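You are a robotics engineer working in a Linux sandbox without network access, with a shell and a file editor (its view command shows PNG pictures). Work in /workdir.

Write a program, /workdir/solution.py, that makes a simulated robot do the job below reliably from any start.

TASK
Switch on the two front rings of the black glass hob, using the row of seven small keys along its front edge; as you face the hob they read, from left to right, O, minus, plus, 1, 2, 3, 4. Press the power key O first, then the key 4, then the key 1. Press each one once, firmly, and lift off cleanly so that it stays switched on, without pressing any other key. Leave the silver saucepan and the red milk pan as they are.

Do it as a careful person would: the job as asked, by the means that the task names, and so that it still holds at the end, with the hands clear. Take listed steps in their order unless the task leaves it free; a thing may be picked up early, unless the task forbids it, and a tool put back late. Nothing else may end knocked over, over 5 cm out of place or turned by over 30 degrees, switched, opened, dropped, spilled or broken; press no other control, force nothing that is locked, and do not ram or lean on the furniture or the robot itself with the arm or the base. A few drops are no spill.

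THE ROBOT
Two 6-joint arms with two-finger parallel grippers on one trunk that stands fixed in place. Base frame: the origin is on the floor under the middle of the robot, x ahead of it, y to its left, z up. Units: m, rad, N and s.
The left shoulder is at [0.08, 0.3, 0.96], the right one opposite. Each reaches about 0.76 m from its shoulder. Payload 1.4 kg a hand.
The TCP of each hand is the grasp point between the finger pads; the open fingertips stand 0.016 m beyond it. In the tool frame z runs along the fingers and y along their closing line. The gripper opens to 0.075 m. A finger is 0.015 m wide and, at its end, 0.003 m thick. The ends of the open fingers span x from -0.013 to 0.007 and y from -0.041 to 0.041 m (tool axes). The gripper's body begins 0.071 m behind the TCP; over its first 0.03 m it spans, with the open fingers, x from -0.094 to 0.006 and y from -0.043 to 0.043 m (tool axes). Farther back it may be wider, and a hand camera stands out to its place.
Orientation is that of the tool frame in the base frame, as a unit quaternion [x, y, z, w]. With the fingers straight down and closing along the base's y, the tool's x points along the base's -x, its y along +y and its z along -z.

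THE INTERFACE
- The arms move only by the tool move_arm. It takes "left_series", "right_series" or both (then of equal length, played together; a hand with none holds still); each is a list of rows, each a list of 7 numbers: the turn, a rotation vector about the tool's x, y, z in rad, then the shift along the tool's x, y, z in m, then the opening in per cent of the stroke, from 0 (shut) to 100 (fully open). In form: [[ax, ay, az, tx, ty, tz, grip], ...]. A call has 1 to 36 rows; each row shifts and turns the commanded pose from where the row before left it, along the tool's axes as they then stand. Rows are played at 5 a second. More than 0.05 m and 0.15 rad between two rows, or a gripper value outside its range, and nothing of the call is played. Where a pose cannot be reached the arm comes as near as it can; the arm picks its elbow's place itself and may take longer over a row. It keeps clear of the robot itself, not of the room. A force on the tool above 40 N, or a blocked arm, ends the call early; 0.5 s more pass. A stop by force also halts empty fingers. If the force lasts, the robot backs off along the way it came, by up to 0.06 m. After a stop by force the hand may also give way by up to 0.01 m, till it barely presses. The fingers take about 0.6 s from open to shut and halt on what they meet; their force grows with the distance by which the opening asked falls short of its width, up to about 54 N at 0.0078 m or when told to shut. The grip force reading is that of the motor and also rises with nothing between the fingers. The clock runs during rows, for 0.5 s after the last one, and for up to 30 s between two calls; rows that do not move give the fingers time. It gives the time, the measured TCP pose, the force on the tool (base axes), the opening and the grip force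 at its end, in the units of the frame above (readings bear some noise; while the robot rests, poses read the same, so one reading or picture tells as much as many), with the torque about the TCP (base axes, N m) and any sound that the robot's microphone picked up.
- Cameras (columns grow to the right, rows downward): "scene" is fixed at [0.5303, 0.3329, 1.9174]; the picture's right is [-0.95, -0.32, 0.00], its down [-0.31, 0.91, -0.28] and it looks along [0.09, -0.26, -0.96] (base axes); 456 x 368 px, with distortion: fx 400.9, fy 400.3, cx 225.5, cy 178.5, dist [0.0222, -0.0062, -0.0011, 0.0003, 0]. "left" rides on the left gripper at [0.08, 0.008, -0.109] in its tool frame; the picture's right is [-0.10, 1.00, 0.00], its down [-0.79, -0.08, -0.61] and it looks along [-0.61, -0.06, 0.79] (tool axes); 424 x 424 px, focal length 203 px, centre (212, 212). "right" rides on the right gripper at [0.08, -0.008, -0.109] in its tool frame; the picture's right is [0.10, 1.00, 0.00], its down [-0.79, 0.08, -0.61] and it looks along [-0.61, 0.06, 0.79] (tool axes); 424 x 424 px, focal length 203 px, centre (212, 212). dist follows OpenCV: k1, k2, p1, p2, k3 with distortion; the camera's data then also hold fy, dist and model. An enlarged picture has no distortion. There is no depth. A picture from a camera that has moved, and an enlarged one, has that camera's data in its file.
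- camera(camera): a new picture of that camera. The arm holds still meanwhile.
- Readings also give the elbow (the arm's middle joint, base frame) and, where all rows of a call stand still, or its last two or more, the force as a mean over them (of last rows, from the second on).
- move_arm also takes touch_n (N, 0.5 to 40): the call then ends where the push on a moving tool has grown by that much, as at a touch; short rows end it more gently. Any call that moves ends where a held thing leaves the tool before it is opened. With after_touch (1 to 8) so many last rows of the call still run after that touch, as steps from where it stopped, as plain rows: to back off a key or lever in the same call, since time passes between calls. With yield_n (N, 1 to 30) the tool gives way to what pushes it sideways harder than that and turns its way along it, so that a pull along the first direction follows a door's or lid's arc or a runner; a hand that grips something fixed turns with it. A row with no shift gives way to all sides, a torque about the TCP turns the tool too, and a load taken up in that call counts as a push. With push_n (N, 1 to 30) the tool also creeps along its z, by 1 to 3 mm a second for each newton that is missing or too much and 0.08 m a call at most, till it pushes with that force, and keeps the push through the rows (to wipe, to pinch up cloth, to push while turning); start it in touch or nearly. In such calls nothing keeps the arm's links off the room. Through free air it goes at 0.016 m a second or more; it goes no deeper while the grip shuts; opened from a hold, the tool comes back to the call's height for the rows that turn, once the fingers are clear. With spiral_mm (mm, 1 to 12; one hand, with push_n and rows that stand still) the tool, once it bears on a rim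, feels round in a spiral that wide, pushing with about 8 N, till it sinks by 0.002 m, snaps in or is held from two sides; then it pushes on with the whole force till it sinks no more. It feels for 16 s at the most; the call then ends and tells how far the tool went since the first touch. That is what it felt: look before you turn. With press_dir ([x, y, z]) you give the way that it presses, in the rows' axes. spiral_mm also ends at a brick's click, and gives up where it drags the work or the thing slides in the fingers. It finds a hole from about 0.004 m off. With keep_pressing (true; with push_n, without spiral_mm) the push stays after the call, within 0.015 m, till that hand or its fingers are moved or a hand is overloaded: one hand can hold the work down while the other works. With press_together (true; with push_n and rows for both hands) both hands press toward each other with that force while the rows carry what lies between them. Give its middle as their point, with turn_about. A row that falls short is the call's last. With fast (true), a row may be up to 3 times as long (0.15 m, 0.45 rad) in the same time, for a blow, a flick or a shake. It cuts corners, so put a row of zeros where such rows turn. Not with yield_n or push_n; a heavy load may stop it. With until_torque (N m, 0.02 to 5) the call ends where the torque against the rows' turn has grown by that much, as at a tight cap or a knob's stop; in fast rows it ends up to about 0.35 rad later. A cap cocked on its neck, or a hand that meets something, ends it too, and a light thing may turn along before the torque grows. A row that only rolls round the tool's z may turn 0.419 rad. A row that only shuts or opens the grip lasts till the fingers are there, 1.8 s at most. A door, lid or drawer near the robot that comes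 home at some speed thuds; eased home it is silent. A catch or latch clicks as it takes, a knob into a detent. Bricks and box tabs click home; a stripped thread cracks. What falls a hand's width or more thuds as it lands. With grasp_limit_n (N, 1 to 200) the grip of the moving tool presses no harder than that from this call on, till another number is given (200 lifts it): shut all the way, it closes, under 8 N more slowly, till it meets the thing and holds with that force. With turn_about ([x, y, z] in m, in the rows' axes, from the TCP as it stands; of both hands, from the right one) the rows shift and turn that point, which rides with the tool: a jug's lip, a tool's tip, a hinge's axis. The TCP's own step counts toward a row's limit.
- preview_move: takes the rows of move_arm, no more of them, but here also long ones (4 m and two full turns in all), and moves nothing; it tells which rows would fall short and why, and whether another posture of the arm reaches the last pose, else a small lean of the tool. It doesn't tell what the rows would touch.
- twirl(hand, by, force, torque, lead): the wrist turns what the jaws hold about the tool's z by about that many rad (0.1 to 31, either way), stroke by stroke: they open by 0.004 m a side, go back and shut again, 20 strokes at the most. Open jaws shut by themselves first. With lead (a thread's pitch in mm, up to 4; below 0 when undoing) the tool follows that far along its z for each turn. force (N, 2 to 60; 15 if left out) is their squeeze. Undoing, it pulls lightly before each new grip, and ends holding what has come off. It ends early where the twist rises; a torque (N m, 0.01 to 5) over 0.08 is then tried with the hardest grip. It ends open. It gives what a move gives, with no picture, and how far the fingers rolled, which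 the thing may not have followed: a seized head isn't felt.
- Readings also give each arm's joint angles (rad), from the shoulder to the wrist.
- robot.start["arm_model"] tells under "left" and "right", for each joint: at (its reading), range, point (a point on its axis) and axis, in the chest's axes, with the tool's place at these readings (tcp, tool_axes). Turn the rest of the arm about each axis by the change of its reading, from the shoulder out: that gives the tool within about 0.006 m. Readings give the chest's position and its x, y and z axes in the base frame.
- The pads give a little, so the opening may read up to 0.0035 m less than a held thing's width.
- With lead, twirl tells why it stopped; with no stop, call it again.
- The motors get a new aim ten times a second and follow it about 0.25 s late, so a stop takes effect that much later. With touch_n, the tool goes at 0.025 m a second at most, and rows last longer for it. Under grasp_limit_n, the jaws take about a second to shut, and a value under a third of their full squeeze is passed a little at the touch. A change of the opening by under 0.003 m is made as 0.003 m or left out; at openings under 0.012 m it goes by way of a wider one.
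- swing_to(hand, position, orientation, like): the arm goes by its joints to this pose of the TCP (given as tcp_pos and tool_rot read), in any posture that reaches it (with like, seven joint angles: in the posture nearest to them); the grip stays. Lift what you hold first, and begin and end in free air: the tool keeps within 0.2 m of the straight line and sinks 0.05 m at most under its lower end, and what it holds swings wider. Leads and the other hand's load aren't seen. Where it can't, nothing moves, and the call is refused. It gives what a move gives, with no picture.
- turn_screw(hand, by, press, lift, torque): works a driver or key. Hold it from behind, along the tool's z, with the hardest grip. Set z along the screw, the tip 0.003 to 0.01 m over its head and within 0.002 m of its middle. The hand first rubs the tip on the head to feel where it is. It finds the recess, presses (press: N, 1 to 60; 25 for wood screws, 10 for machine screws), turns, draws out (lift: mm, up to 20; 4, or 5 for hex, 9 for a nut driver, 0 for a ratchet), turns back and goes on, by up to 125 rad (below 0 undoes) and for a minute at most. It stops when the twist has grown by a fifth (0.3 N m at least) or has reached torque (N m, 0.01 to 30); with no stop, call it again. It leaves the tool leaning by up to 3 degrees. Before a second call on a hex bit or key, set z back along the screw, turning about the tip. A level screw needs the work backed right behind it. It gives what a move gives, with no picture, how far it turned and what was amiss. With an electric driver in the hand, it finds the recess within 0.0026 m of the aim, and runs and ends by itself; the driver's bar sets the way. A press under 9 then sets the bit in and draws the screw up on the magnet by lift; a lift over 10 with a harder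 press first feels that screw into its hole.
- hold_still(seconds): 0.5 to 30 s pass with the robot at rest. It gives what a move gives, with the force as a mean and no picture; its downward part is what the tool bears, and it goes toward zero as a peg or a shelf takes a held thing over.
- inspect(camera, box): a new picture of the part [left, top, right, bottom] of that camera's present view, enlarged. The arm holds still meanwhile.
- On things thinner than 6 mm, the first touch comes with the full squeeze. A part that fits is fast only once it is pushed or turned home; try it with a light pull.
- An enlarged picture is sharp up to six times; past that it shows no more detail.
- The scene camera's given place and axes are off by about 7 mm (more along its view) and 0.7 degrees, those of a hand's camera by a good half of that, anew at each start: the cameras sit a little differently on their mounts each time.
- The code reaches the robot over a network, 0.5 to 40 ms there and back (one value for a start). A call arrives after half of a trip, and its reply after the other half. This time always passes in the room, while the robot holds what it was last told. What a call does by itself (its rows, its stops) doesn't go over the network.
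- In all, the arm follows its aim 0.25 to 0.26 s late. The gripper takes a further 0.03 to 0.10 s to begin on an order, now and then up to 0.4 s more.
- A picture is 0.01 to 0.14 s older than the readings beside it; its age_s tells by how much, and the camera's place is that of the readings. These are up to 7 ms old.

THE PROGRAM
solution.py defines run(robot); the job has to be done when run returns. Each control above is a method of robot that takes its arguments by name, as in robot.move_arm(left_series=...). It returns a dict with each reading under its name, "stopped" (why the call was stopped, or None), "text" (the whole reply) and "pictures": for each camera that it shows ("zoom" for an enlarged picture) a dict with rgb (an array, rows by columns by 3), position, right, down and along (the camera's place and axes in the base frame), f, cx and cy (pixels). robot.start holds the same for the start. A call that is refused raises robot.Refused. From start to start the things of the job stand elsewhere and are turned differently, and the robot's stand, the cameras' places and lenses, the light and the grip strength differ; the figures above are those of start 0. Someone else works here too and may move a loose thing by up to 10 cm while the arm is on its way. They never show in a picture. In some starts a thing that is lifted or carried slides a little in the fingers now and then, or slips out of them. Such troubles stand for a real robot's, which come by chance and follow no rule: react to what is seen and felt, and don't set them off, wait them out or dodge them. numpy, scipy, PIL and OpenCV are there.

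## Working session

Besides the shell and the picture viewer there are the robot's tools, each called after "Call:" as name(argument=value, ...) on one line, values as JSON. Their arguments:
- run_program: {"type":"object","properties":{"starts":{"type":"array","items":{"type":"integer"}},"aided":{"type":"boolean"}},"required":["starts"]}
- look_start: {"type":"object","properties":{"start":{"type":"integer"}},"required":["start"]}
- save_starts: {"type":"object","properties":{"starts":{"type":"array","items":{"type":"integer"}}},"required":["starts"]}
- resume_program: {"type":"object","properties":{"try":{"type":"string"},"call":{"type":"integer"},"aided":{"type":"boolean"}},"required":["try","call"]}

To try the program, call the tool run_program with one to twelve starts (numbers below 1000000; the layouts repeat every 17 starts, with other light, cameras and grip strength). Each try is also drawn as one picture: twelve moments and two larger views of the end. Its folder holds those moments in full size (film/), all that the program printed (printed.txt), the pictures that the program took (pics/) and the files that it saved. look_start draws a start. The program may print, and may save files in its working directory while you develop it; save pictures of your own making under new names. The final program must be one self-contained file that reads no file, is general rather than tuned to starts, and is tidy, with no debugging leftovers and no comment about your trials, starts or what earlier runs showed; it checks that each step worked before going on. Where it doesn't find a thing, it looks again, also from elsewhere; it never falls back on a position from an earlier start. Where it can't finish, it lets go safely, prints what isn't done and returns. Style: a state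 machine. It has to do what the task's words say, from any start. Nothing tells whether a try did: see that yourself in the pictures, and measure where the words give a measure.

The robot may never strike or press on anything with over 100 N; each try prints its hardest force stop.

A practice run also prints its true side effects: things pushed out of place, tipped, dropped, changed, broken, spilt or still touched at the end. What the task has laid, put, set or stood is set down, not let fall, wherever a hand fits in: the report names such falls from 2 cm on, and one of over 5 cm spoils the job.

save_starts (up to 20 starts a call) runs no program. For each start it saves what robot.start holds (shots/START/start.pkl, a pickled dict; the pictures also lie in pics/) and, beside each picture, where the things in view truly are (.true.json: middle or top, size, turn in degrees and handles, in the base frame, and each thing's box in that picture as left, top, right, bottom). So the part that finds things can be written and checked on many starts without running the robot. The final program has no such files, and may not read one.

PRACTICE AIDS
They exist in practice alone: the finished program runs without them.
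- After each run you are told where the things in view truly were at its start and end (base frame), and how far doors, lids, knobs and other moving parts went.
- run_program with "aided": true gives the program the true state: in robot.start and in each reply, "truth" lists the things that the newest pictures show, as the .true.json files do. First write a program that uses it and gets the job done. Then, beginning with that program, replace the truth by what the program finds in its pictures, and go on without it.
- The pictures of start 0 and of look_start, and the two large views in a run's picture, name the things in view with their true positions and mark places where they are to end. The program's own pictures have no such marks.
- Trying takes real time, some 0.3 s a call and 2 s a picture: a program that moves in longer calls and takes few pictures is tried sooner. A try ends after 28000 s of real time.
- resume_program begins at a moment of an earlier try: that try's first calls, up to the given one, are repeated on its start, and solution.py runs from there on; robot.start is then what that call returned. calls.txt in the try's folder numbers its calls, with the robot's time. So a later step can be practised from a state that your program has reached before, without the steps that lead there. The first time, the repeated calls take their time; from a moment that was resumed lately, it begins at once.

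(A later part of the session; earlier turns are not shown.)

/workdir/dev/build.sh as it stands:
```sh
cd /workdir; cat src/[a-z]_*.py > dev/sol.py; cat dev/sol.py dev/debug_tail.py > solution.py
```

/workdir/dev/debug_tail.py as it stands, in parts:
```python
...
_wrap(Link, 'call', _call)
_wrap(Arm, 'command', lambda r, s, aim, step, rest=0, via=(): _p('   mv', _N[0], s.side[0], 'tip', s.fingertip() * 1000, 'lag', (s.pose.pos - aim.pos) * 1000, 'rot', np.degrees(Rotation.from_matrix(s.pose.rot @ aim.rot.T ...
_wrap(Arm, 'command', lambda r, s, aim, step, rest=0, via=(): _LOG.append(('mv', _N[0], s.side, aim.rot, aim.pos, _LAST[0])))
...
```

```bash
cd /workdir && cat src/a_head.py src/b_geom.py src/c_row.py
```

```text
"""Switch on the hob's two front rings by pressing its keys O, 4 and 1.

The scene camera finds the row of keys and the two pans.  For each key a hand
pose is chosen that keeps clear of the pans and their handles, the hand camera
steers the shut fingertips over the key, and the press is confirmed by the
key's click and by the glow of its ring.

Hob frame: origin on top of the key O, x towards the back, y to the left, z up.
"""
import itertools
from collections import namedtuple

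import cv2
import numpy as np
from scipy.optimize import least_squares
from scipy.spatial.transform import Rotation

UP = np.array([0.0, 0.0, 1.0])

# The hob.
KEY_OFFSETS = {"O": 0.0, "-": 0.04, "+": 0.08, "1": 0.14, "2": 0.18, "3": 0.22, "4": 0.26}
KEYS = {name: np.array([0.0, -offset, 0.0]) for name, offset in KEY_OFFSETS.items()}
ROW = np.array(list(KEYS.values()))
TO_PRESS = ("O", "4", "1")
USUAL_HOB_HEIGHT = 0.913
GLASS_Z = -0.002
WORKTOP_EDGE_X = -0.068
Ring = namedtuple("Ring", "centre radius lamp")
RINGS = {"1": Ring((0.168, 0.018), 0.105, (0.047, 0.018)),
         "4": Ring((0.159, -0.277), 0.075, (0.066, -0.277))}

# The keys' legends as pen strokes in mm (right, up) from the key's middle.
LEGENDS = {
    "O": [[(3.6 * np.cos(a) - 0.6, 3.5 * np.sin(a) + 0.1) for a in np.linspace(0, 2 * np.pi, 21)]],
    "-": [[(-3.3, 2.0), (2.2, 2.0), (2.2, 4.0), (-3.3, 4.0), (-3.3, 2.0)], [(-3.3, 3.0), (2.2, 3.0)]],
    "+": [[(-3.9, 0.8), (2.7, 0.8)], [(-0.6, 4.2), (-0.6, -2.5)]],
    "1": [[(-2.7, 2.9), (-0.1, 4.4), (-0.1, -3.2)], [(-2.8, -3.3), (2.2, -3.3)]],
    "2": [[(-2.8, 2.8), (-1.9, 4.1), (-0.3, 4.4), (1.4, 3.9), (1.8, 2.4), (0.9, 0.9),
           (-2.2, -1.8), (-2.9, -3.2), (2.1, -3.2)]],
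    "3": [[(-2.7, 3.0), (-1.7, 4.2), (0.0, 4.4), (1.6, 3.7), (1.8, 2.2), (0.6, 0.8), (-0.9, 0.6),
           (0.6, 0.5), (2.0, -0.6), (2.0, -2.2), (0.8, -3.2), (-1.2, -3.2), (-2.8, -2.0)]],
    "4": [[(1.2, -3.5), (1.2, 4.6), (0.6, 4.5), (-3.2, -1.4), (2.7, -1.4)]],
}

SIDES = {"left": 1, "right": -1}
STAND_OFF = 0.09


# ---------------------------------------------------------------- geometry

class Pose:
    """A rigid transform: a rotation matrix and a shift."""

    def __init__(self, rot, pos):
        self.rot = np.asarray(rot, float)
        self.pos = np.asarray(pos, float)

    def __call__(self, points):
        return np.asarray(points) @ self.rot.T + self.pos

    def local(self, points):
        return (np.asarray(points) - self.pos) @ self.rot

    def __matmul__(self, other):
        return Pose(self.rot @ other.rot, self(other.pos))

    def inverse(self):
        return Pose(self.rot.T, -self.pos @ self.rot)

    def shifted(self, shift):
        return Pose(self.rot, self.pos + shift)

    def nudged(self, change, pivot):
        """Turned about pivot by the rotation vector change[:3], shifted by change[3:]."""
        turn = Rotation.from_rotvec(change[:3]).as_matrix()
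        return Pose(turn @ self.rot, pivot + turn @ (self.pos - pivot) + change[3:])


def turn_z(angle):
    return Rotation.from_rotvec(angle * UP).as_matrix()


def length(vectors):
    return np.linalg.norm(vectors, axis=-1)


def unit(vectors):
    return vectors / np.maximum(length(vectors), 1e-9)[..., None]


def heading(angles):
    angles = np.asarray(angles, float)
    return np.stack([np.cos(angles), np.sin(angles), np.zeros_like(angles)], -1)


def plane_grid(xs, ys, z):
    x, y = np.meshgrid(xs, ys, indexing="ij")
    return np.stack([x, y, np.full_like(x, z)], -1)


def peaks(score, count, spacing):
    """The indices of the highest local maxima of a 2-D array, best first."""
    score = score.astype(np.float32)
    tops = np.argwhere(score >= cv2.dilate(score, np.ones((spacing, spacing), np.uint8)))
    return tops[np.argsort(-score[tuple(tops.T)])[:count]]


class View:
    """A picture together with its camera."""

    def __init__(self, picture):
        self.rgb = np.asarray(picture["rgb"], np.float32)
        self.white = self.rgb.min(axis=2)
        axes = np.column_stack([picture[name] for name in ("right", "down", "along")])
        self.camera = Pose(Rotation.from_matrix(axes).as_matrix(), picture["position"])
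        self.focal = np.array([picture["f"], picture.get("fy", picture["f"])])
        self.centre = np.array([picture["cx"], picture["cy"]]) - 0.5
        self.dist = picture.get("dist", np.zeros(5))
        self.size = np.array(self.white.shape[::-1])

    def project(self, points):
        local = self.camera.local(points)
        x, y = np.moveaxis(local[..., :2] / np.maximum(local[..., 2:], 1e-3), -1, 0)
        k1, k2, p1, p2, k3 = self.dist
        r2 = np.minimum(x * x + y * y, 2.0)
        gain = 1 + r2 * (k1 + r2 * (k2 + r2 * k3))
        bent = [x * gain + 2 * p1 * x * y + p2 * (r2 + 2 * x * x),
                y * gain + 2 * p2 * x * y + p1 * (r2 + 2 * y * y)]
        return self.centre + self.focal * np.stack(bent, -1)

    def shows(self, points):
        pixels = self.project(points)
        return np.all((pixels >= 0) & (pixels <= self.size - 1), axis=-1)

    def sample(self, image, points):
        """The image's values at a 2-D array of points in space."""
        pixels = np.clip(self.project(points), -1e4, 1e4).astype(np.float32)
        return cv2.remap(image, pixels, None, cv2.INTER_LINEAR, borderMode=cv2.BORDER_REPLICATE)

    def box_around(self, points, border):
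        pixels = self.project(np.reshape(points, (-1, 3)))
        low = np.clip(pixels.min(axis=0) - border, 0, self.size - 40)
        high = np.clip(pixels.max(axis=0) + border, low + 40, self.size)
        return [int(round(value)) for value in (*low, *high)]


# ---------------------------------------------------------------- finding the keys

PATCH_STEP = 0.0004
LEGEND_HALF = 16
Mark = namedtuple("Mark", "key score pixel")
RowFit = namedtuple("RowFit", "hob marks")


def guess_rows(view):
    """Hob poses at which the picture has small bright spots spaced like the keys."""
    step = 0.002
    xs, ys = np.arange(0.25, 0.95, step), np.arange(-0.5, 0.75, step)
    ground = plane_grid(xs, ys, USUAL_HOB_HEIGHT)
    flat = np.log(view.sample(view.white, ground) + 30)
    around = np.zeros((17, 17), np.uint8)
    cv2.circle(around, (8, 8), 7, 1)
    smooth = cv2.GaussianBlur(flat, None, 1.3)
    spots = np.clip(smooth - cv2.dilate(smooth, around), 0, 0.2) * view.shows(ground)
    spots = cv2.GaussianBlur(spots.astype(np.float32), None, 1.0)
    yaws = np.radians(np.arange(-30, 30.1, 1.0))
    scores = np.zeros((len(yaws),) + spots.shape, np.float32)
    for score, yaw in zip(scores, yaws):
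        for dx, dy, _ in ROW @ turn_z(yaw).T / step:
            score += cv2.warpAffine(spots, np.array([[1, 0, -dy], [0, 1, -dx]]), spots.shape[::-1])
    best_yaw = yaws[scores.argmax(axis=0)]
    return [Pose(turn_z(best_yaw[i, j]), ground[i, j]) for i, j in peaks(scores.max(axis=0), 4, 15)]


def legend_template(key, pixels_per_cell):
    """The key's legend on the patch grid, blurred as the camera would show it."""
    fine, half = 4, 2 * LEGEND_HALF
    side = 2 * half + 1
    canvas = np.zeros((side * fine, side * fine), np.uint8)
    per_mm = fine * 0.001 / PATCH_STEP
    for stroke in LEGENDS[key]:
        corners = np.array(stroke) * (-per_mm, per_mm) + (side * fine - 1) / 2
        cv2.polylines(canvas, [np.round(corners).astype(np.int32)], False, 255, int(1.9 * per_mm))
    sharp = cv2.resize(canvas, (side, side), interpolation=cv2.INTER_AREA).astype(np.float32)
    spread = 0.6 * np.linalg.inv(pixels_per_cell.T @ pixels_per_cell) + 0.4 * np.eye(2)
    cells = np.stack(np.mgrid[-12:13, -12:13], -1)
    kernel = np.exp(-0.5 * np.einsum("ija,ab,ijb->ij", cells, np.linalg.inv(spread), cells))
    blurred = cv2.filter2D(sharp, -1, kernel / kernel.sum())
    return blurred[LEGEND_HALF:-LEGEND_HALF, LEGEND_HALF:-LEGEND_HALF]


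def correlate(patch, template):
    """Normalised correlation over a key's face, blind to the even slope of a reflection."""
    cells = np.mgrid[-LEGEND_HALF:LEGEND_HALF + 1, -LEGEND_HALF:LEGEND_HALF + 1]
    weights = np.clip((LEGEND_HALF - np.hypot(*cells)) / 3, 0, 1)
    weights /= weights.sum()

    def weighted_sum(image, shape):
        return cv2.matchTemplate(image, (weights * shape).astype(np.float32), cv2.TM_CCORR)

    variance = weighted_sum(patch ** 2, 1.0)
    for shape in (np.ones_like(weights), *cells):
        shape = shape / np.sqrt((weights * shape ** 2).sum())
        template = template - shape * (weights * shape * template).sum()
        variance -= weighted_sum(patch, shape) ** 2
    template = template / np.sqrt((weights * template ** 2).sum())
    return weighted_sum(patch, template) / np.sqrt(np.maximum(variance, 0) + 60)


def match_legend(view, hob, key, reach):
    """Marks for the places within reach (x, y) of the key that look like its legend."""
    nearby = view.project(hob(KEYS[key] + PATCH_STEP * np.array([[0, 0, 0], [1, 0, 0], [0, 1, 0]])))
    pixels_per_cell = (nearby[1:] - nearby[0]).T
    if np.linalg.svd(pixels_per_cell)[1][1] < 0.1:
        return []
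    template = legend_template(key, pixels_per_cell)
    half = (np.asarray(reach) / PATCH_STEP).astype(int) + LEGEND_HALF
    grid = hob(KEYS[key] + plane_grid(*(np.arange(-n, n + 1) * PATCH_STEP for n in half), 0.0))
    inner = np.s_[LEGEND_HALF:-LEGEND_HALF, LEGEND_HALF:-LEGEND_HALF]
    score = correlate(view.sample(view.white, grid), template)
    score *= cv2.erode(view.shows(grid).astype(np.uint8), np.ones(template.shape, np.uint8))[inner]
    marks = []
    for i, j in peaks(score, 5, 11):
        if score[i, j] > 0.62 and 0 < i < score.shape[0] - 1 and 0 < j < score.shape[1] - 1:
            weights = np.maximum(score[i - 1:i + 2, j - 1:j + 2] - score[i, j] + 0.05, 0)
            place = np.average(grid[inner][i - 1:i + 2, j - 1:j + 2], axis=(0, 1), weights=weights)
            marks.append(Mark(key, score[i, j], view.project(place)))
    return marks


def consistent_marks(marks, expected, slopes, spread, noise):
    """The best set of marks, one a key, that a single likely change of pose explains."""
    best, best_gain = [], 0.0
    for seed in marks:
        change, cov = np.zeros(6), np.diag(spread ** 2)
        chosen, total, options = [], 0.0, [seed]
        while options:
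            rated = []
            for mark in options:
                slope = slopes[mark.key]
                miss = mark.pixel - expected[mark.key] - slope @ change
                weight = np.linalg.inv(slope @ cov @ slope.T + noise ** 2 * np.eye(2))
                gain = mark.score - 0.57 - 0.025 * miss @ weight @ miss
                rated.append((gain, mark, miss, cov @ slope.T @ weight))
            gain, mark, miss, kalman = max(rated, key=lambda entry: entry[0])
            if gain < 0 and chosen:
                break
            change, cov = change + kalman @ miss, cov - kalman @ slopes[mark.key] @ cov
            chosen.append(mark)
            total += gain
            options = [other for other in marks if all(other.key != used.key for used in chosen)]
        if total > best_gain:
            best, best_gain = chosen, total
    return best


def fit_row(view, hob, pivot, spread):
    """Correct the hob's pose so that its keys fall on their legends in the picture.

    spread gives the expected error of the pose: three turns about pivot, three shifts.
    """
    spread = np.asarray(spread, float)
    noise = max(0.5, 0.0003 * view.focal[0] / length(hob(ROW[3]) - view.camera.pos))

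    def pixels(change, keys):
        return view.project(hob.nudged(change, pivot)([KEYS[key] for key in keys]))

    def misses(change):
        seen = np.array([mark.pixel for mark in marks])
        errors = (pixels(change, [mark.key for mark in marks]) - seen) / noise
        return np.concatenate([errors.ravel(), change / spread])

    change, marks = np.zeros(6), []
    for reach, slack in (((0.05, 0.06), 2.5), ((0.008, 0.008), 1.5)):
        fitted = hob.nudged(change, pivot)
        marks = [mark for key in KEYS for mark in match_legend(view, fitted, key, reach)]
        now = pixels(change, KEYS)
        slopes = np.stack([(pixels(change + step, KEYS) - now) / 1e-4 for step in 1e-4 * np.eye(6)], -1)
        marks = consistent_marks(marks, dict(zip(KEYS, now - slopes @ change)),
                                 dict(zip(KEYS, slopes)), spread, slack * noise)
        if not marks:
            return RowFit(hob, [])
        change = least_squares(misses, change, x_scale=spread).x
    return RowFit(hob.nudged(change, pivot), marks)


def evidence(fit):
    """How surely a fit is right, roughly as the number of clearly read legends."""
    return sum(max(mark.score - 0.65, 0) for mark in fit.marks) / 0.2
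```

```bash
cd /workdir && cat src/g_arm.py src/h_job.py
```

```text
# ---------------------------------------------------------------- driving an arm

class Setback(Exception):
    """A step did not work out; the hand withdraws and the key is tried afresh."""


class Link:
    """Passes calls on to the robot and counts the clicks that its microphone reports."""

    def __init__(self, robot):
        self.robot = robot
        self.clicks = 0

    def call(self, control, **arguments):
        try:
            reply = getattr(self.robot, control)(**arguments)
        except self.robot.Refused as refusal:
            raise Setback(f"{control} was refused ({refusal})") from refusal
        self.clicks += str(reply.get("heard")).count("click")
        return reply

    def picture(self, camera):
        return View(self.call("camera", camera=camera)["pictures"][camera])

    def close_up(self, camera, box):
        return View(self.call("inspect", camera=camera, box=box)["pictures"]["zoom"])


class Arm:
    """One arm: its commanded pose (aim), its measured pose, and its hand camera."""

    def __init__(self, link, side, start):
        self.link, self.side = link, side
        chest = Pose(np.transpose(start["chest axes"]), start["chest position"])
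        self.linkage = Linkage(start["arm_model"][side], chest)
        self.read(start)
        self.aim = self.pose
        self.grip = 100.0
        self.first_picture = start["pictures"][side]
        self.first_sighting = (View(self.first_picture), self.pose, self.gap)
        self.camera_on_hand = self.pose.inverse() @ self.first_sighting[0].camera
        self.mount_error = None

    def read(self, reply):
        rot = Rotation.from_quat(reply[f"{self.side}_tool_rot"]).as_matrix()
        self.pose = Pose(rot, reply[f"{self.side}_tcp_pos"])
        self.angles = np.array(reply[f"{self.side}_joint angles"])
        self.gap = reply[f"{self.side}_finger_gap"]

    def waiting_pose(self, outward=0.0):
        """A pose in front of the worktop that leaves the scene camera a free view."""
        place = np.array([0.29, SIDES[self.side] * (0.3 + outward), 1.04 + outward])
        return hand_at(hand_rotation(0.0, 0.6, 0.0), place)

    def fingertip(self):
        return self.pose(lowest_point(self.pose.rot))

    def rows_through(self, aims, step, turn):
        rots, places = trace([self.aim] + aims, step, turn)
        back = rots[:-1].transpose(0, 2, 1)
        turns = Rotation.from_matrix(back @ rots[1:]).as_rotvec()
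        shifts = np.einsum("nij,nj->ni", back, np.diff(places, axis=0))
        return np.column_stack([turns, shifts, np.full(len(turns), self.grip)]).tolist()

    def can_reach(self, poses):
        rows = self.rows_through(poses, 0.05, 0.15)[:36]
        reply = self.link.call("preview_move", **{f"{self.side}_series": rows})
        return "every row is in reach" in reply["text"]

    def command(self, aim, step, rest=0, via=()):
        """Move the commanded pose straight to aim, or via other poses, then rest for so many rows."""
        rows = self.rows_through([*via, aim], step, 0.1) + [[0.0] * 6 + [self.grip]] * rest
        for first in range(0, len(rows), 36):
            reply = self.link.call("move_arm", **{f"{self.side}_series": rows[first:first + 36]})
            self.read(reply)
            if reply["stopped"] or "out of reach" in reply["text"]:
                self.aim = self.pose
                raise Setback(reply["stopped"] or f"the {self.side} arm fell short of its pose")
        self.aim = aim

    def go(self, goal, step=0.025, rest=2):
        """Bring the measured pose to goal, allowing for how far the arm now sags from its aim."""
        aim = Pose(goal.rot @ self.pose.rot.T @ self.aim.rot, goal.pos + self.aim.pos - self.pose.pos)
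        if length(aim.pos - goal.pos) > 0.025:
            aim = goal
        self.command(aim, step, rest)
        if length(self.pose.pos - goal.pos) > 0.03:
            raise Setback(f"something holds the {self.side} arm back")

        self.grip = opening
        self.command(self.aim, 0.01, rest=2)

    def whole_view(self):
        """The hand camera's present view, for choosing a part of it to enlarge."""
        view = View(self.first_picture)
        view.camera = self.pose @ self.camera_on_hand
        return view

    def look_at(self, points, border):
        """A close-up of the points, with the camera at its calibrated place."""
        view = self.link.close_up(self.side, self.whole_view().box_around(points, border))
        if self.mount_error is not None:
            view.camera = view.camera.shifted(self.pose.rot @ self.mount_error)
        return view

    def make_ready(self):
        """Calibrate the camera against the open fingers, then shut them into one pointer."""
        if self.mount_error is None:
            view = self.look_at(self.pose([(0.006, y, z) for y in (-0.055, 0.055) for z in (-0.03, 0.02)]), 12)
            error, match = find_mount_error([self.first_sighting, (view, self.pose, self.gap)])
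            self.mount_error = error if match > 0.5 else np.zeros(3)
        if self.grip > 0:
            self.set_grip(0.0)
        if self.gap > 0.004:
            self.grip = 100.0
            raise Setback(f"the {self.side} fingers did not shut")

    def balls(self):
        """Centres and radii of balls that cover the hand and the forearm."""
        arm = self.linkage.solve(self.pose.rot, self.pose.pos)[1]
        return (np.concatenate([self.pose(HAND[:, :3]), arm]),
                np.concatenate([HAND[:, 3], np.full(len(arm), ARM_BALL_RADIUS)]))


# ---------------------------------------------------------------- the job

TRIES_PER_KEY = 6
PRESS_FORCES = (8.0, 13.0, 18.0)
PRESS_STEP = 0.0025


class HobJob:
    """The state machine: each state is a method that returns the next state."""

    def __init__(self, robot):
        self.link = Link(robot)
        self.arms = {side: Arm(self.link, side, robot.start) for side in SIDES}
        self.scene = View(robot.start["pictures"]["scene"])
        self.hob_in_scene = None     # the hob as the scene camera places it
        self.hob_in_hand = None      # the hob as the working hand's camera places it
        self.hob = None              # the level hob that the arms steer by
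        self.pans = []
        self.to_press = list(TO_PRESS)
        self.tries = 0
        self.failed_plans = []
        self.plan = None
        self.arm = None              # the arm that is out at the hob, if any

    @property
    def key(self):
        return self.to_press[0]

    @property
    def target(self):
        return self.hob(KEYS[self.key])

    def run(self):
        state = self.clear_view
        while state is not None:
            try:
                state = state()
            except Setback as setback:
                state = self.after_setback(state, setback)

    def after_setback(self, state, setback):
        print(f"{state.__name__}: {setback}")
        self.tries += 1
        if self.plan is not None and state != self.withdraw:
            self.failed_plans.append(self.plan)
        if self.tries > TRIES_PER_KEY + 2 or state == self.report:
            return self.report if state != self.report else None
        return self.withdraw if self.arm is not None else self.next_step

    # ---- states

    def clear_view(self):
        """Draw both hands back from the worktop, out of the scene camera's way."""
        for arm in self.arms.values():
            waiting = arm.waiting_pose()
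            if arm.pose.pos[0] > waiting.pos[0] + 0.05:
                arm.go(arm.pose.shifted((-0.04, 0.0, 0.02)), rest=0)
            arm.go(waiting)
        return self.next_step

    def next_step(self):
        self.plan = None
        if not self.to_press or self.tries >= TRIES_PER_KEY:
            return self.report
        return self.find_hob if self.hob is None else self.find_pans

    def find_hob(self):
        """Find the row of keys; if need be, with the arms elsewhere and with the hand cameras."""
        for outward in (0.0, 0.08):
            for arm in self.arms.values():
                if outward or length(arm.pose.pos - arm.waiting_pose().pos) > 0.04:
                    arm.go(arm.waiting_pose(outward))
            for camera in ("scene", *SIDES):
                fit = self.row_seen_by(camera)
                if fit is not None:
                    self.hob_in_scene = fit.hob
                    middle = fit.hob(ROW[3])
                    middle[2] = (middle[2] + USUAL_HOB_HEIGHT) / 2
                    rot = turn_z(np.arctan2(-fit.hob.rot[0, 1], fit.hob.rot[1, 1]))
                    self.hob = Pose(rot, middle - rot @ ROW[3])
                    return self.find_pans
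        raise Setback("the row of keys is nowhere to be seen")

    def find_pans(self):
        pans = self.look_for_pans()
        if None in pans:
            for arm in self.arms.values():
                arm.go(arm.waiting_pose(0.08 * (self.tries % 2 == 0)))
            pans = self.look_for_pans()
        if None in pans:
            raise Setback("a pan is nowhere to be seen")
        self.pans = [self.with_handle(pan) for pan in pans]
        return self.choose_plan

    def choose_plan(self):
        """Take the best way to the key that the robot, too, finds within reach."""
        plans = [plan for arm in self.arms.values() for plan in self.planner(arm).plans(self.key, arm.pose)]

        def rating(plan):
            return plan.score - 0.5 * sum(plan.side == old.side and np.allclose(plan.rot, old.rot, atol=0.2)
                                          for old in self.failed_plans)

        for plan in sorted(plans, key=rating, reverse=True):
            arm = self.arms[plan.side]
            if arm.can_reach(plan.route + [hand_at(plan.rot, self.target - 0.03 * UP)]):
                arm.make_ready()
                self.plan, self.arm, self.hob_in_hand = plan, arm, None
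                return self.travel
        raise Setback(f"there is no free way to key {self.key}")

    def travel(self):
        """Go to the stand-off pose, short of the key and clear of the pans."""
        for pose in self.plan.route:
            if self.pans_have_moved():
                return self.withdraw
            self.arm.go(pose)
        return self.close_in

    def close_in(self):
        """Approach in two stages, looking at the keys and the pans before each."""
        for distance in (0.4 * STAND_OFF, 0.0):
            self.sight_key()
            if self.pans_have_moved():
                return self.withdraw
            self.arm.go(self.hover_pose().shifted(distance * self.plan.away), step=0.012)
        return self.take_aim

    def take_aim(self):
        """See that the fingertips hover over the key, and steer them there if they do not."""
        for _ in range(4):
            if self.link.clicks % 2:
                return self.withdraw
            self.sight_key()
            miss = self.target + HOVER * UP - self.arm.fingertip()
            if length(miss[:2]) < 0.006 and miss[2] < 0.006:
                return self.press
            miss[2] = max(miss[2], 0.0) + 0.004
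            self.arm.command(self.arm.aim.shifted(miss), 0.004, rest=2)
        raise Setback(f"the fingertips do not settle over key {self.key}")

    def press(self):
        """Press in one steady stroke and lift off; a tap, or a halt half way, may switch the key twice.

        The aim goes as far beyond the key as the joints give under the wanted force, so that
        the fingertips push straight down and do not slide.
        """
        arm, hover, clicks = self.arm, self.arm.aim, self.link.clicks
        touching = hover.shifted(self.target - arm.fingertip())
        give = arm.linkage.give(arm.angles, self.target, UP)
        lead_in = [touching.shifted(0.5 * HOVER * UP), touching]
        for force in PRESS_FORCES:
            arm.command(touching.nudged(-force * give, touching(FINGERTIP)), PRESS_STEP, via=lead_in)
            lead_in = []
            if self.link.clicks > clicks or length((self.target - arm.fingertip())[:2]) > 0.006:
                break
        arm.command(hover.shifted(0.005 * UP), 0.012, rest=1, via=[touching])
        if self.link.clicks == clicks:
            raise Setback(f"key {self.key} did not click")
        if self.link.clicks % 2 == 0:
            raise Setback(f"key {self.key} bounced and is off again")
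        return self.withdraw

    def withdraw(self):
        """Back out to the waiting pose along the roomiest way."""
        arm = self.arm
        self.pans_have_moved()
        for pose in self.planner(arm).way_out(arm.pose, arm.waiting_pose()):
            arm.go(pose, step=0.02, rest=0)
        self.arm = None
        return self.confirm

    def confirm(self):
        """Tick the key off if it clicked, and see that its ring glows; the power key has only its click."""
        if self.link.clicks % 2:
            key = self.to_press.pop(0)
            self.link.clicks, self.tries, self.failed_plans = 0, 0, []
            print(f"key {key} clicked")
            if key in RINGS:
                print(f"ring {key} glows" if self.ring_glows(key) else f"ring {key} is not seen to glow yet")
        return self.next_step

    def report(self):
        dark = [key for key in RINGS if key not in self.to_press and not self.ring_glows(key)]
        if self.to_press:
            print("NOT DONE: keys not pressed:", ", ".join(self.to_press))
        if dark:
            print("NOT DONE: pressed, but not seen to glow: ring", ", ".join(dark))
        if self.arm is not None:
            print(f"NOT DONE: the {self.arm.side} hand could not be drawn clear")
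        if not (self.to_press or dark or self.arm):
            print("done: both front rings are on and the hands are clear")
        return None

    # ---- looking

    def planner(self, arm):
        return Planner(arm.side, arm.linkage, self.hob, self.pans)

    def hover_pose(self):
        return hand_at(self.plan.rot, self.target + HOVER * UP)

    def row_seen_by(self, camera):
        """The best fit of the row of keys in that camera's view, or None if it is doubtful."""
        whole = self.link.picture(camera)
        guesses = guess_rows(whole)
        fits = []
        for guess in guesses:
            if not fits or not view.shows(guess(ROW)).all():
                view = self.link.close_up(camera, whole.box_around(guess(ROW), 22))
            fits.append(fit_row(view, guess, guess(ROW[3]), (0.01, 0.01, 0.03, 0.01, 0.01, 0.015)))
            if evidence(fits[-1]) > 5:
                break
        best = max(fits, key=evidence)
        return best if evidence(best) > 3 else None

    def sight_key(self):
        """Measure with the hand camera where the key lies from the fingertips."""
        arm, place = self.arm, KEYS[self.key]
        in_sight = self.planner(arm).keys_in_sight(arm.pose.rot[None], arm.pose.pos[None])[0][0]
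        nearest = ROW[np.argsort(length(ROW - place) + ~in_sight)[:4]]
        first_look = self.hob_in_hand is None
        prior = self.hob if first_look else self.hob_in_hand
        spread = (0.06,) * 3 + (0.012,) * 3 if first_look else (0.02,) * 3 + (0.004,) * 3
        for points, border in (([place, *nearest[:3]], 30), (ROW, 45)):
            view = arm.look_at(prior(points), border)
            fit = fit_row(view, prior, view.camera.pos, spread)
            if evidence(fit) > (1.8 if first_look else 1.0):
                self.hob_in_hand = fit.hob
                self.hob = self.hob.shifted(fit.hob(place) - self.hob(place))
                return
        raise Setback(f"the hand camera does not make out key {self.key}")

    def scene_close_up(self, points):
        """A close-up of points in the hob frame, and a mask of the pixels that no arm covers."""
        view = self.link.close_up("scene", self.scene.box_around(self.hob_in_scene(points), 4))
        visible = np.ones(view.white.shape, np.float32)
        for arm in self.arms.values():
            centres, radii = arm.balls()
            centres = self.hob_in_scene(self.hob.local(centres))
            sizes = view.focal[0] * (radii + 0.015) / length(centres - view.camera.pos)
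            for (u, v), size in zip(view.project(centres), sizes):
                cv2.circle(visible, (int(u), int(v)), int(size), 0.0, -1)
        return view, visible

    def look_for_pans(self):
        """Each pan, as yet without its handle, or None where its rim is not made out."""
        view, visible = self.scene_close_up(plane_grid((-0.04, 0.42), (-0.44, 0.16), 0.06))
        rims = [find_rim(view, self.hob_in_scene, shape, visible) for shape in PAN_SHAPES]
        return [Pan(shape, centre, None) if score > 0.25 else None
                for shape, (centre, score) in zip(PAN_SHAPES, rims)]

    def with_handle(self, pan):
        """The pan with every direction in which its handle may well point."""
        yaws = np.radians(np.arange(360.0))
        ends = handle_line(pan.shape, pan.centre, yaws[::10], (1.0,))
        view, visible = self.scene_close_up(ends)
        scores, seen = handle_scores(view, self.hob_in_scene, pan.shape, pan.centre, visible, yaws)
        tops = np.flatnonzero(scores >= np.max([np.roll(scores, n) for n in range(-8, 9)], axis=0))
        likely = tops[scores[tops] >= min(0.7 * scores.max(), scores.max() - 0.15)]
        if scores.max() < 0.45:
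            likely = np.union1d(likely, 10 * np.flatnonzero(seen[::10] < 0.4))
        return pan._replace(handles=yaws[likely])

    def pans_have_moved(self):
        """Look at the pans again and take in any change."""
        moved = False
        for n, (old, new) in enumerate(zip(self.pans, self.look_for_pans())):
            if new is not None and length(new.centre - old.centre) > 0.006:
                print(f"the {old.shape.name} has been moved")
                self.pans[n], moved = self.with_handle(new), True
        self.tries += 0.5 * moved
        return moved

    def ring_glows(self, key):
        """Whether the ring or its display shows bright red where no pan hides it."""
        ring = RINGS[key]
        across = np.linspace(-1.0, 1.0, 60)
        square = plane_grid(across, across, 0.0)
        patches = ((*ring.centre, GLASS_Z) + ring.radius * square, (*ring.lamp, GLASS_Z) + 0.007 * square)
        view, visible = self.scene_close_up(np.array(patches))
        camera = self.hob_in_scene.local(view.camera.pos)
        for patch, least_share in zip(patches, (0.01, 0.15)):
            rays = patch[..., None, :] + np.linspace(0, 0.14, 15)[:, None] * unit(camera - patch)[..., None, :]
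            free = pan_distance(rays, self.pans).min(axis=-1) > 0.006
            red, green, _ = np.moveaxis(view.sample(view.rgb, self.hob_in_scene(patch)), -1, 0)
            glow = (red > 140) & (red > 1.5 * green) & free & (view.sample(visible, self.hob_in_scene(patch)) > 0)
            if glow.mean() > least_share:
                return True
        return False


def run(robot):
    HobJob(robot).run()
```

```bash
cd /workdir && cat src/d_pans.py src/e_mount.py src/f_plan.py
```

```text
# ---------------------------------------------------------------- finding the pans

PanShape = namedtuple("PanShape", "name radius height root_z end_z reach red")
PAN_SHAPES = (PanShape("milk pan", 0.07, 0.068, 0.056, 0.089, 0.222, True),
              PanShape("saucepan", 0.08, 0.083, 0.071, 0.104, 0.232, False))
HANDLE_RADIUS = 0.011
Pan = namedtuple("Pan", "shape centre handles")


def handle_line(shape, centre, yaws, fractions):
    """Points on the handle's axis, from its root (0) to its end (1), for each yaw."""
    fractions = np.asarray(fractions, float)[:, None]
    out = shape.radius + fractions * (shape.reach - shape.radius)
    rise = shape.root_z + fractions * (shape.end_z - shape.root_z)
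    return centre + heading(yaws)[..., None, :] * out + rise * UP


def edge_directions(image, floor):
    """The brightness gradient along rows and columns, scaled to about one at clear edges."""
    smooth = cv2.GaussianBlur(np.log(image + 25), None, 0.8)
    gradient = np.stack(np.gradient(smooth), -1)
    return gradient / np.sqrt((gradient ** 2).sum(-1, keepdims=True) + floor ** 2)


def find_rim(view, hob, shape, visible):
    """The pan's middle in the hob frame and how well its rim shows there."""
    step = 0.0015
    ground = plane_grid(np.arange(-0.1, 0.56, step), np.arange(-0.53, 0.28, step), shape.height)
    rgb = view.sample(view.rgb, hob(ground))
    seen = view.sample(visible, hob(ground)) * view.shows(hob(ground))
    edges = edge_directions(rgb[..., 0], 0.03) * seen[..., None]
    offsets = np.stack(np.mgrid[-60:61, -60:61], -1) * step

    def mean_over(image, weights):
        return cv2.filter2D(image.astype(np.float32), -1, weights.astype(np.float32))

    def ring(radius):
        weights = np.exp(-0.5 * ((length(offsets) - radius) / step) ** 2)
        return weights / weights.sum()

    outline = ring(shape.radius + 0.001)
    ridge = 0.7 * outline - 0.3 * ring(shape.radius - 0.005)
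    rim = -sum(mean_over(edges[..., k], ridge * unit(offsets)[..., k]) for k in (0, 1))
    redness = (rgb[..., 0] - rgb[..., 1:].max(axis=2)) / (rgb[..., 0] + 25)
    red_rim = mean_over(np.clip(6 * redness - 1, 0, 1) * seen, ring(shape.radius - 0.002))
    share = np.maximum(mean_over(seen, outline), 0.6)
    white = rgb.min(axis=2)
    light = np.clip((white - np.percentile(white, 25)) / 35, 0, 1)
    disc = length(offsets) < 0.55 * shape.radius
    filled = mean_over(np.maximum(light, 1 - seen), disc / disc.sum())
    colour = red_rim / share if shape.red else 1 - red_rim / share
    score = rim / share * filled * (0.3 + 0.7 * colour)
    i, j = peaks(score, 1, 9)[0]
    return ground[i, j] * (1, 1, 0), float(score[i, j])


def strip_frame(view, axis):
    """For lines in space: their sideways direction, and their run and normal in the picture."""
    along = unit(axis[:, -1:] - axis[:, :1])
    run = unit(view.project(axis + 0.002 * along) - view.project(axis))[..., ::-1]
    return unit(np.cross(along, axis - view.camera.pos)) * HANDLE_RADIUS, run, run[..., ::-1] * (1, -1)


def outline_scores(view, axis, seen):
    """How much each line looks like a grey rod: two long edges, and none across it."""
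    across, run, normal = strip_frame(view, axis)
    channels = [edge_directions(view.rgb[..., k], 0.02).astype(np.float32) for k in (0, 2)]
    count = np.maximum(seen.sum(axis=-1), 16)

    def gradient(edges, width, direction):
        return (view.sample(edges, axis + width * across) * direction).sum(-1) * seen

    def straight_edge(edges, width):
        steady = np.abs(gradient(edges, width, normal).reshape(len(axis), 4, -1).sum(-1)).sum(-1)
        return np.maximum(steady - 0.7 * np.abs(gradient(edges, width, run)).sum(-1), 0) / count

    sides = [np.max([straight_edge(edges, side * width) for edges in channels
                     for width in (0.75, 0.9, 1.05, 1.2)], axis=0) for side in (-1, 1)]
    crossings = np.mean([np.abs(gradient(edges, width, run)).sum(-1) / count
                         for edges in channels for width in (-0.5, 0.0, 0.5)], axis=0)
    middle = np.median([view.sample(view.white, axis + width * across)
                        for width in (-0.6, -0.3, 0.0, 0.3, 0.6)], axis=0)
    glare = (np.clip((middle - 150) / 50, 0, 1) * seen).sum(-1) / count
    return np.sqrt(sides[0] * sides[1]) - 0.6 * crossings - 0.6 * glare


def mirror_scores(view, axis, seen):
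    """How much each line looks like a rod's mirror image: darker than both its flanks."""
    across = strip_frame(view, axis)[0]
    grey = np.log(cv2.GaussianBlur(view.rgb.mean(axis=2), None, 0.7) + 25)
    left, middle, right = (view.sample(grey, axis + width * across) for width in (-1.6, 0.0, 1.6))
    darker = np.clip((np.minimum(left, right) - middle) / 0.25, 0, 1)
    return (darker * seen).sum(-1) / np.maximum(seen.sum(-1), 16)


def handle_scores(view, hob, shape, centre, visible, yaws):
    """For each yaw, the evidence for a handle there, and how much of it would be in sight."""
    line = handle_line(shape, centre, yaws, np.linspace(0.2, 0.96, 40))
    axis, mirrored = hob(line), hob(line * (1, 1, -1) + 2 * GLASS_Z * UP)
    seen, mirror_seen = (view.sample(visible, points) * view.shows(points) for points in (axis, mirrored))
    scores = outline_scores(view, axis, seen) + 0.6 * mirror_scores(view, mirrored, mirror_seen)
    return scores, seen.mean(axis=-1)


# ---------------------------------------------------------------- the hand camera's mount

# Edges of a finger as its camera sees them: tool x, distance from the pad's face, tool z.
FINGER_EDGES = (
    [(0.0065, 0.0008, 0.0155), (0.0065, 0.003, 0.0155)],
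    [(0.0065, 0.0032, 0.0145), (0.0065, 0.005, 0.003), (0.007, 0.0072, -0.010),
     (0.007, 0.0098, -0.019), (0.008, 0.016, -0.035)],
    [(0.005, 0.0003, 0.0155), (0.0, 0.0003, 0.016), (-0.006, 0.0008, 0.016), (-0.019, 0.0008, 0.0)],
)


def find_mount_error(sightings):
    """Where the camera really sits on the hand, from the outline of the open fingers.

    sightings holds (view, tool pose, finger gap).  Returns the camera's offset from its
    given place in tool axes, and how well the outline matched.
    """
    models = []
    for view, tool, gap in sightings:
        points, ahead = [], []
        for side, edge in itertools.product((-1, 1), FINGER_EDGES):
            corners = (np.array(edge) + (0, gap / 2, 0)) * (1, side, 1)
            for first, second in zip(corners, corners[1:]):
                stretch = np.linspace(first, second, 9)
                points.append(stretch[1:-1])
                ahead.append(stretch[2:])
        points, ahead = np.concatenate(points), np.concatenate(ahead)
        run = unit(view.project(tool(ahead)) - view.project(tool(points)))
        edges = [edge_directions(view.rgb[..., k], 0.03).astype(np.float32) for k in (0, 2)]
        models.append((view, tool, points, run * (1, -1), edges))

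    def match(offsets):
        total = 0.0
        for view, tool, points, normal, edges in models:
            placed = tool(points - offsets[:, None])
            total = total + np.mean([np.abs((view.sample(channel, placed) * normal).sum(-1))
                                     for channel in edges], axis=(0, 2))
        return total / len(models)

    best = np.zeros(3)
    for step, count in ((0.0012, 13), (0.0003, 6)):
        offsets = best + step * np.array(list(itertools.product(range(-count, count + 1), repeat=3)))
        scores = match(offsets)
        best = offsets[scores.argmax()]
    return best, float(scores.max())


# ---------------------------------------------------------------- the hand, the arm and the room

FINGERTIP = np.array([0.0, 0.0, 0.016])
FINGERTIP_HALF = np.array([0.0055, 0.003, 0.0])
WRIST = np.array([-0.044, 0.0, -0.166])
JOINT_STIFFNESS = np.array([80.0, 80.0, 80.0, 80.0, 15.0, 10.0, 10.0])
CAMERA_PLACE = np.array([0.08, 0.0, -0.109])
CAMERA_LOOK = np.array([-0.61, 0.0, 0.79])
# Cross-sections of the shut gripper: tool z, least x, greatest x, half width along y.
HAND_SECTIONS = np.array([
    (-0.087, -0.100, 0.012, 0.055), (-0.064, -0.100, 0.012, 0.055), (-0.058, -0.098, 0.011, 0.039),
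    (-0.050, -0.094, 0.010, 0.035), (-0.040, -0.074, 0.009, 0.027), (-0.020, -0.047, 0.008, 0.016),
    (0.000, -0.022, 0.007, 0.008), (0.016, -0.006, 0.006, 0.003)])
# Motor, camera stalk and camera as balls: tool x, y, z and radius.
HAND_BALLS = np.array([
    (-0.044, 0, -0.100, 0.036), (-0.044, 0, -0.130, 0.036), (-0.044, 0, -0.166, 0.040),
    (-0.083, 0, -0.095, 0.024), (0.005, 0, -0.118, 0.016), (0.030, 0, -0.118, 0.016),
    (0.055, 0, -0.118, 0.016), (0.080, 0, -0.118, 0.026)])


def hand_shape():
    """The shut hand as rows of tool x, y, z and radius."""
    balls = [HAND_BALLS]
    for z in (0.016, 0.008, 0.0, -0.01, -0.02, -0.03, -0.04, -0.05, -0.064, -0.076, -0.087):
        low, high, half = (np.interp(z, HAND_SECTIONS[:, 0], column) for column in HAND_SECTIONS.T[1:])
        xs = np.linspace(low, high, int((high - low) / 0.016) + 2)
        ys = np.linspace(-half, half, int(2 * half / 0.016) + 2)
        balls.append([(x, y, z, 0.0) for x in xs for y in ys if x in (low, high) or abs(y) == half])
    return np.concatenate(balls)


HAND = hand_shape()


def hand_rotation(yaw, pitch, roll):
    """Fingers leaning by pitch from straight down towards the heading yaw, rolled by roll."""
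    angles = np.stack(np.broadcast_arrays(yaw, np.pi - np.asarray(pitch), roll), -1)
    return Rotation.from_euler("ZYZ", angles).as_matrix()


def lowest_point(rots):
    """The point of the shut fingertips, in tool axes, that meets a level surface first."""
    return FINGERTIP - FINGERTIP_HALF * np.clip(rots[..., 2, :] / 0.25, -1, 1)


def hand_at(rot, point):
    """The tool's pose with its lowest fingertip point at the given place."""
    return Pose(rot, point - rot @ lowest_point(rot))


def trace(poses, step=0.02, turn=0.1):
    """Rotations and positions at even steps along straight moves from pose to pose."""
    rots, places = [poses[0].rot[None]], [poses[0].pos[None]]
    for first, second in zip(poses, poses[1:]):
        swing = Rotation.from_matrix(first.rot.T @ second.rot).as_rotvec()
        count = int(max(length(second.pos - first.pos) / step, length(swing) / turn)) + 1
        shares = np.arange(1, count + 1)[:, None] / count
        rots.append(first.rot @ Rotation.from_rotvec(shares * swing).as_matrix())
        places.append(first.pos + shares * (second.pos - first.pos))
    return np.concatenate(rots), np.concatenate(places)


class Linkage:
    """An arm's joints: a turret, three joints in an upright plane, a wrist bend and a roll."""

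    def __init__(self, model, chest):
        self.points = chest(model["point"])
        self.axes = np.array(model["axis"]) @ chest.rot.T
        self.angles = np.array(model["at"])
        self.limits = np.array(model["range"])
        forward = np.cross(chest.rot @ model["axis"][1], UP)
        links = np.diff([*self.points[[1, 3, 4]], self.points[5] - 0.04 * forward], axis=0)
        self.lengths = length(links)
        self.slopes = np.arctan2(links[:, 2], links @ forward)

    def give(self, angles, point, force):
        """How far the soft joints let the hand turn and shift at point when force acts there."""
        carried, change = Pose(np.eye(3), np.zeros(3)), np.zeros(6)
        for origin, axis, turn, stiffness in zip(self.points, self.axes, angles - self.angles, JOINT_STIFFNESS):
            origin, axis = carried(origin), carried.rot @ axis
            lever = np.cross(axis, point - origin)
            change += np.concatenate([axis, lever]) * (lever @ force) / stiffness
            carried = carried.nudged(np.concatenate([turn * axis, np.zeros(3)]), origin)
        return change

    def solve(self, rots, places):
        """For tool poses: the least angle left to a joint's end, and balls around wrist and forearm."""
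        fingers = rots[..., 2]
        wrist = places + rots @ WRIST
        forward = unit((wrist - self.points[0]) * (1, 1, 0))
        sideways = np.cross(UP, forward)
        bend_axis = unit(np.cross(fingers, sideways))
        down = np.cross(sideways, bend_axis)
        knuckle = wrist - self.lengths[2] * down
        shoulder = self.points[0] * (1, 1, 0) + self.points[1, 2] * UP + 0.02 * forward
        out, rise = ((knuckle - shoulder) * forward).sum(-1), (knuckle - shoulder)[..., 2]
        upper, fore = self.lengths[:2]
        span = np.hypot(out, rise)
        opening = np.arccos(np.clip((upper ** 2 + span ** 2 - fore ** 2) / (2 * upper * span), -1, 1))
        first = np.arctan2(rise, out) + opening
        second = np.arctan2(rise - upper * np.sin(first), out - upper * np.cos(first))
        third = np.arctan2(down[..., 2], (down * forward).sum(-1))
        dips = self.slopes - np.stack([first, second, third], -1)
        pitches = self.angles[[1, 3, 4]] + np.diff(dips, axis=-1, prepend=0)
        bend = np.arccos(np.clip((fingers * sideways).sum(-1), -1, 1))
        roll = np.arccos(np.clip(-(rots[..., 0] * bend_axis).sum(-1), -1, 1))
        joints = np.concatenate([pitches, bend[..., None], roll[..., None]], -1)
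        low, high = self.limits[[1, 3, 4, 5, 6]].T
        slack = np.minimum(joints - low, high - joints)
        slack[..., 3] -= 0.3
        slack = np.minimum(slack.min(-1), 6 * (upper + fore - 0.02 - span))
        elbow = shoulder + upper * (np.cos(first)[..., None] * forward + np.sin(first)[..., None] * UP)
        balls = [wrist + 0.055 * bend_axis, knuckle]
        balls += [knuckle + share * (elbow - knuckle) for share in (0.2, 0.4, 0.6, 0.8, 1.0)]
        return slack, np.stack(balls, -2)


ARM_BALL_RADIUS = 0.05


def corner_distance(first, second):
    """The signed distance to the quarter space where both coordinates are negative."""
    outside = np.hypot(np.maximum(first, 0), np.maximum(second, 0))
    return outside + np.minimum(np.maximum(first, second), 0)


def pan_distance(points, pans):
    """The distance of points in the hob frame to the nearest pan or handle."""
    nearest = np.full(points.shape[:-1], 1.0)
    for shape, centre, handles in pans:
        beside = length(points[..., :2] - centre[:2]) - shape.radius
        nearest = np.minimum(nearest, corner_distance(beside, points[..., 2] - shape.height))
        for root, end in handle_line(shape, centre, handles, (0.0, 1.0)):
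            rod = end - root
            share = np.clip((points - root) @ rod / (rod @ rod), 0, 1)
            nearest = np.minimum(nearest, length(points - root - share[..., None] * rod) - HANDLE_RADIUS)
    return nearest


def kitchen_distance(points):
    """The distance of points in the hob frame to the worktops and to the tall unit on the right."""
    x, y, z = np.moveaxis(points, -1, 0)
    worktop = corner_distance(np.minimum(WORKTOP_EDGE_X - x, 0.25 - y), z - GLASS_Z)
    return np.minimum(worktop, corner_distance(-0.1 - x, y + 0.47))


# ---------------------------------------------------------------- choosing how to press

HOVER = 0.017
AMPLE_ROOM = 2.5
Plan = namedtuple("Plan", "score room side rot away route")


class Planner:
    """Chooses one arm's hand pose and path for a key, given where the hob and the pans are."""

    def __init__(self, side, linkage, hob, pans):
        self.side, self.linkage, self.hob, self.pans = side, linkage, hob, pans

    def room(self, rots, places, extra=0.0):
        """For tool poses: the least clearance, in units of how far that part may be off.

        Poses that the arm cannot take have a negative room.
        """
        slack, arm = self.linkage.solve(rots, places)
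        hand = places[:, None] + HAND[:, :3] @ rots.transpose(0, 2, 1)
        balls = np.concatenate([hand, arm], axis=1)
        radii = np.concatenate([HAND[:, 3], np.full(arm.shape[1], ARM_BALL_RADIUS)])
        from_tip = np.minimum(length(balls - (places + rots @ FINGERTIP)[:, None]), 0.2)
        local = self.hob.local(balls)
        by_pans = (pan_distance(local, self.pans) - radii) / (0.005 + extra + 0.06 * from_tip)
        by_kitchen = (kitchen_distance(local) - radii) / (0.0005 + extra + 0.09 * from_tip)
        by_kitchen[from_tip < 0.02] = AMPLE_ROOM
        own_side = (SIDES[self.side] * balls[..., 1] + 0.22 - radii) / 0.01
        least = np.minimum(np.minimum(by_pans, by_kitchen), own_side).min(axis=1)
        return np.minimum(np.minimum(least, (slack - 0.04) / 0.04), AMPLE_ROOM)

    def keys_in_sight(self, rots, places):
        """For tool poses: which keys the hand camera sees, and how steeply (a sine)."""
        keys = self.hob(ROW)
        rays = (keys - places[:, None]) @ rots - CAMERA_PLACE
        in_frame = unit(rays) @ CAMERA_LOOK > 0.74
        share = (0.008 - CAMERA_PLACE[0]) / np.minimum(rays[..., 0], -1e-6)
        crossing = CAMERA_PLACE + share[..., None] * rays
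        half = np.interp(crossing[..., 2], HAND_SECTIONS[:, 0], HAND_SECTIONS[:, 3])
        behind_hand = (share < 1) & (crossing[..., 2] < 0.019) & (np.abs(crossing[..., 1]) < half + 0.003)
        to_camera = (places + rots @ CAMERA_PLACE)[:, None] - keys
        steepness = unit(to_camera)[..., 2]
        way = keys[:, None] + np.linspace(0.1, 1.0, 10)[:, None] * to_camera[..., None, :]
        behind_pan = pan_distance(self.hob.local(way), self.pans).min(axis=-1) < 0.003
        return in_frame & ~behind_hand & ~behind_pan & (steepness > 0.15), steepness

    def route(self, start, goal):
        """The roomiest of a few ways between two tool poses, as (room, poses after start)."""
        ways = [[goal]]
        for back, up in ((0.05, 0.0), (0.05, 0.05), (0.1, 0.0), (0.1, 0.08), (0.0, 0.08)):
            ways.append([goal.shifted((-back, 0.0, up)), goal])
        best = (-np.inf, None)
        for way in ways:
            room = self.room(*trace([start] + way), extra=0.005)[1:].min()
            if room > best[0] + 0.1:
                best = (room, way)
            if room > AMPLE_ROOM - 0.5:
                break
        return best

    def plans(self, key, start):
        """Ways to press the key with this arm, coming from the tool pose start."""
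        target, index = self.hob(KEYS[key]), list(KEYS).index(key)
        grid = itertools.product(range(-75, 76, 15), (10, 20, 28, 35, 42, 48, 54), range(-105, 106, 15))
        yaw, pitch, roll = np.radians(list(grid)).T
        rots = self.hob.rot @ hand_rotation(yaw, pitch, roll)
        places = target - np.einsum("nij,nj->ni", rots, lowest_point(rots))
        room = np.minimum(self.room(rots, places), self.room(rots, places + HOVER * UP))
        sight, steepness = self.keys_in_sight(rots, places + HOVER * UP)
        merit = (np.minimum(steepness[:, index] / 0.5, 1.0) + 0.2 * np.minimum(sight.sum(axis=1), 4)
                 - 0.1 * np.abs(yaw) - 0.1 * np.abs(roll) - 0.1 * np.abs(pitch - 0.5))
        usable = np.flatnonzero((room > 0) & sight[:, index])
        found = []
        for n in usable[np.argsort(-(room_worth(room) + merit)[usable])][:30]:
            if len(found) >= 4 and room_worth(room[n]) + merit[n] < max(plan.score for plan in found):
                break
            hover = Pose(rots[n], places[n] + HOVER * UP)
            way_in, worth, away = self.way_in(hover, yaw[n])
            if way_in > 0:
                way_there, route = self.route(start, hover.shifted(STAND_OFF * away))
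                least = min(room[n], way_in, way_there)
                if least > 0:
                    score = room_worth(least) + merit[n] + worth
                    found.append(Plan(score, least, self.side, rots[n], away, route))
        return found

    def way_in(self, hover, yaw):
        """The best straight approach to the hover pose: room, a mark for sight, direction away."""
        steps = np.linspace(0.0, STAND_OFF, 7)[1:, None]
        rots = np.repeat(hover.rot[None], len(steps), axis=0)
        options = []
        for bearing, rise in itertools.product((0.0, yaw, -0.6, 0.6), (0.5, 0.25, 1.0)):
            away = self.hob.rot @ unit(rise * UP - heading(bearing))
            room = self.room(rots, hover.pos + steps * away, extra=0.05 * steps).min()
            sight = self.keys_in_sight(rots[:1], hover.pos + steps[-1:] * away)[0]
            options.append((room, 0.3 * min(sight.sum() - 4, 0), away))
        return max(options, key=lambda option: room_worth(option[0]) + option[1])

    def way_out(self, pose, waiting):
        """Poses that lead from pose, wherever it is, back to the waiting pose."""
        if self.hob.local(pose(FINGERTIP))[0] < -STAND_OFF - 0.04:
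            return [waiting]
        best = (-np.inf, None)
        for bearing, rise in itertools.product((0.0, -0.6, 0.6, -1.1, 1.1), (0.5, 0.2, 1.0)):
            clear = pose.shifted(STAND_OFF * self.hob.rot @ unit(rise * UP - heading(bearing)))
            room = self.room(*trace([pose, clear], 0.012))[1:].min()
            if room > best[0]:
                onward, way = self.route(waiting, clear)
                if min(room, onward + 0.5) > best[0]:
                    best = (min(room, onward + 0.5), way[::-1] + [waiting])
        return best[1]


def room_worth(room):
    return 2.5 * np.sqrt(np.maximum(room, 0))
```

```bash
cd /workdir && sed -i "s/'F', s.force))/'F', np.array(_LAST[0][s.side+'_force'])))/" dev/debug_tail.py && grep -n "force" dev/debug_tail.py && sh dev/build.sh && python -c "import solution" && rm -f dbg.txt; ls runs | tail
```

```text
26:_wrap(Arm, 'command', lambda r, s, aim, step, rest=0, via=(): _p('   mv', _N[0], s.side[0], 'tip', s.fingertip() * 1000, 'lag', (s.pose.pos - aim.pos) * 1000, 'rot', np.degrees(Rotation.from_matrix(s.pose.rot @ aim.rot.T).as_rotvec()), 'F', np.array(_LAST[0][s.side+'_force'])))
012_start8
012_start9
013_start102
013_start103
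013_start104
013_start105
013_start106
013_start114
013_start115
013_start116
```

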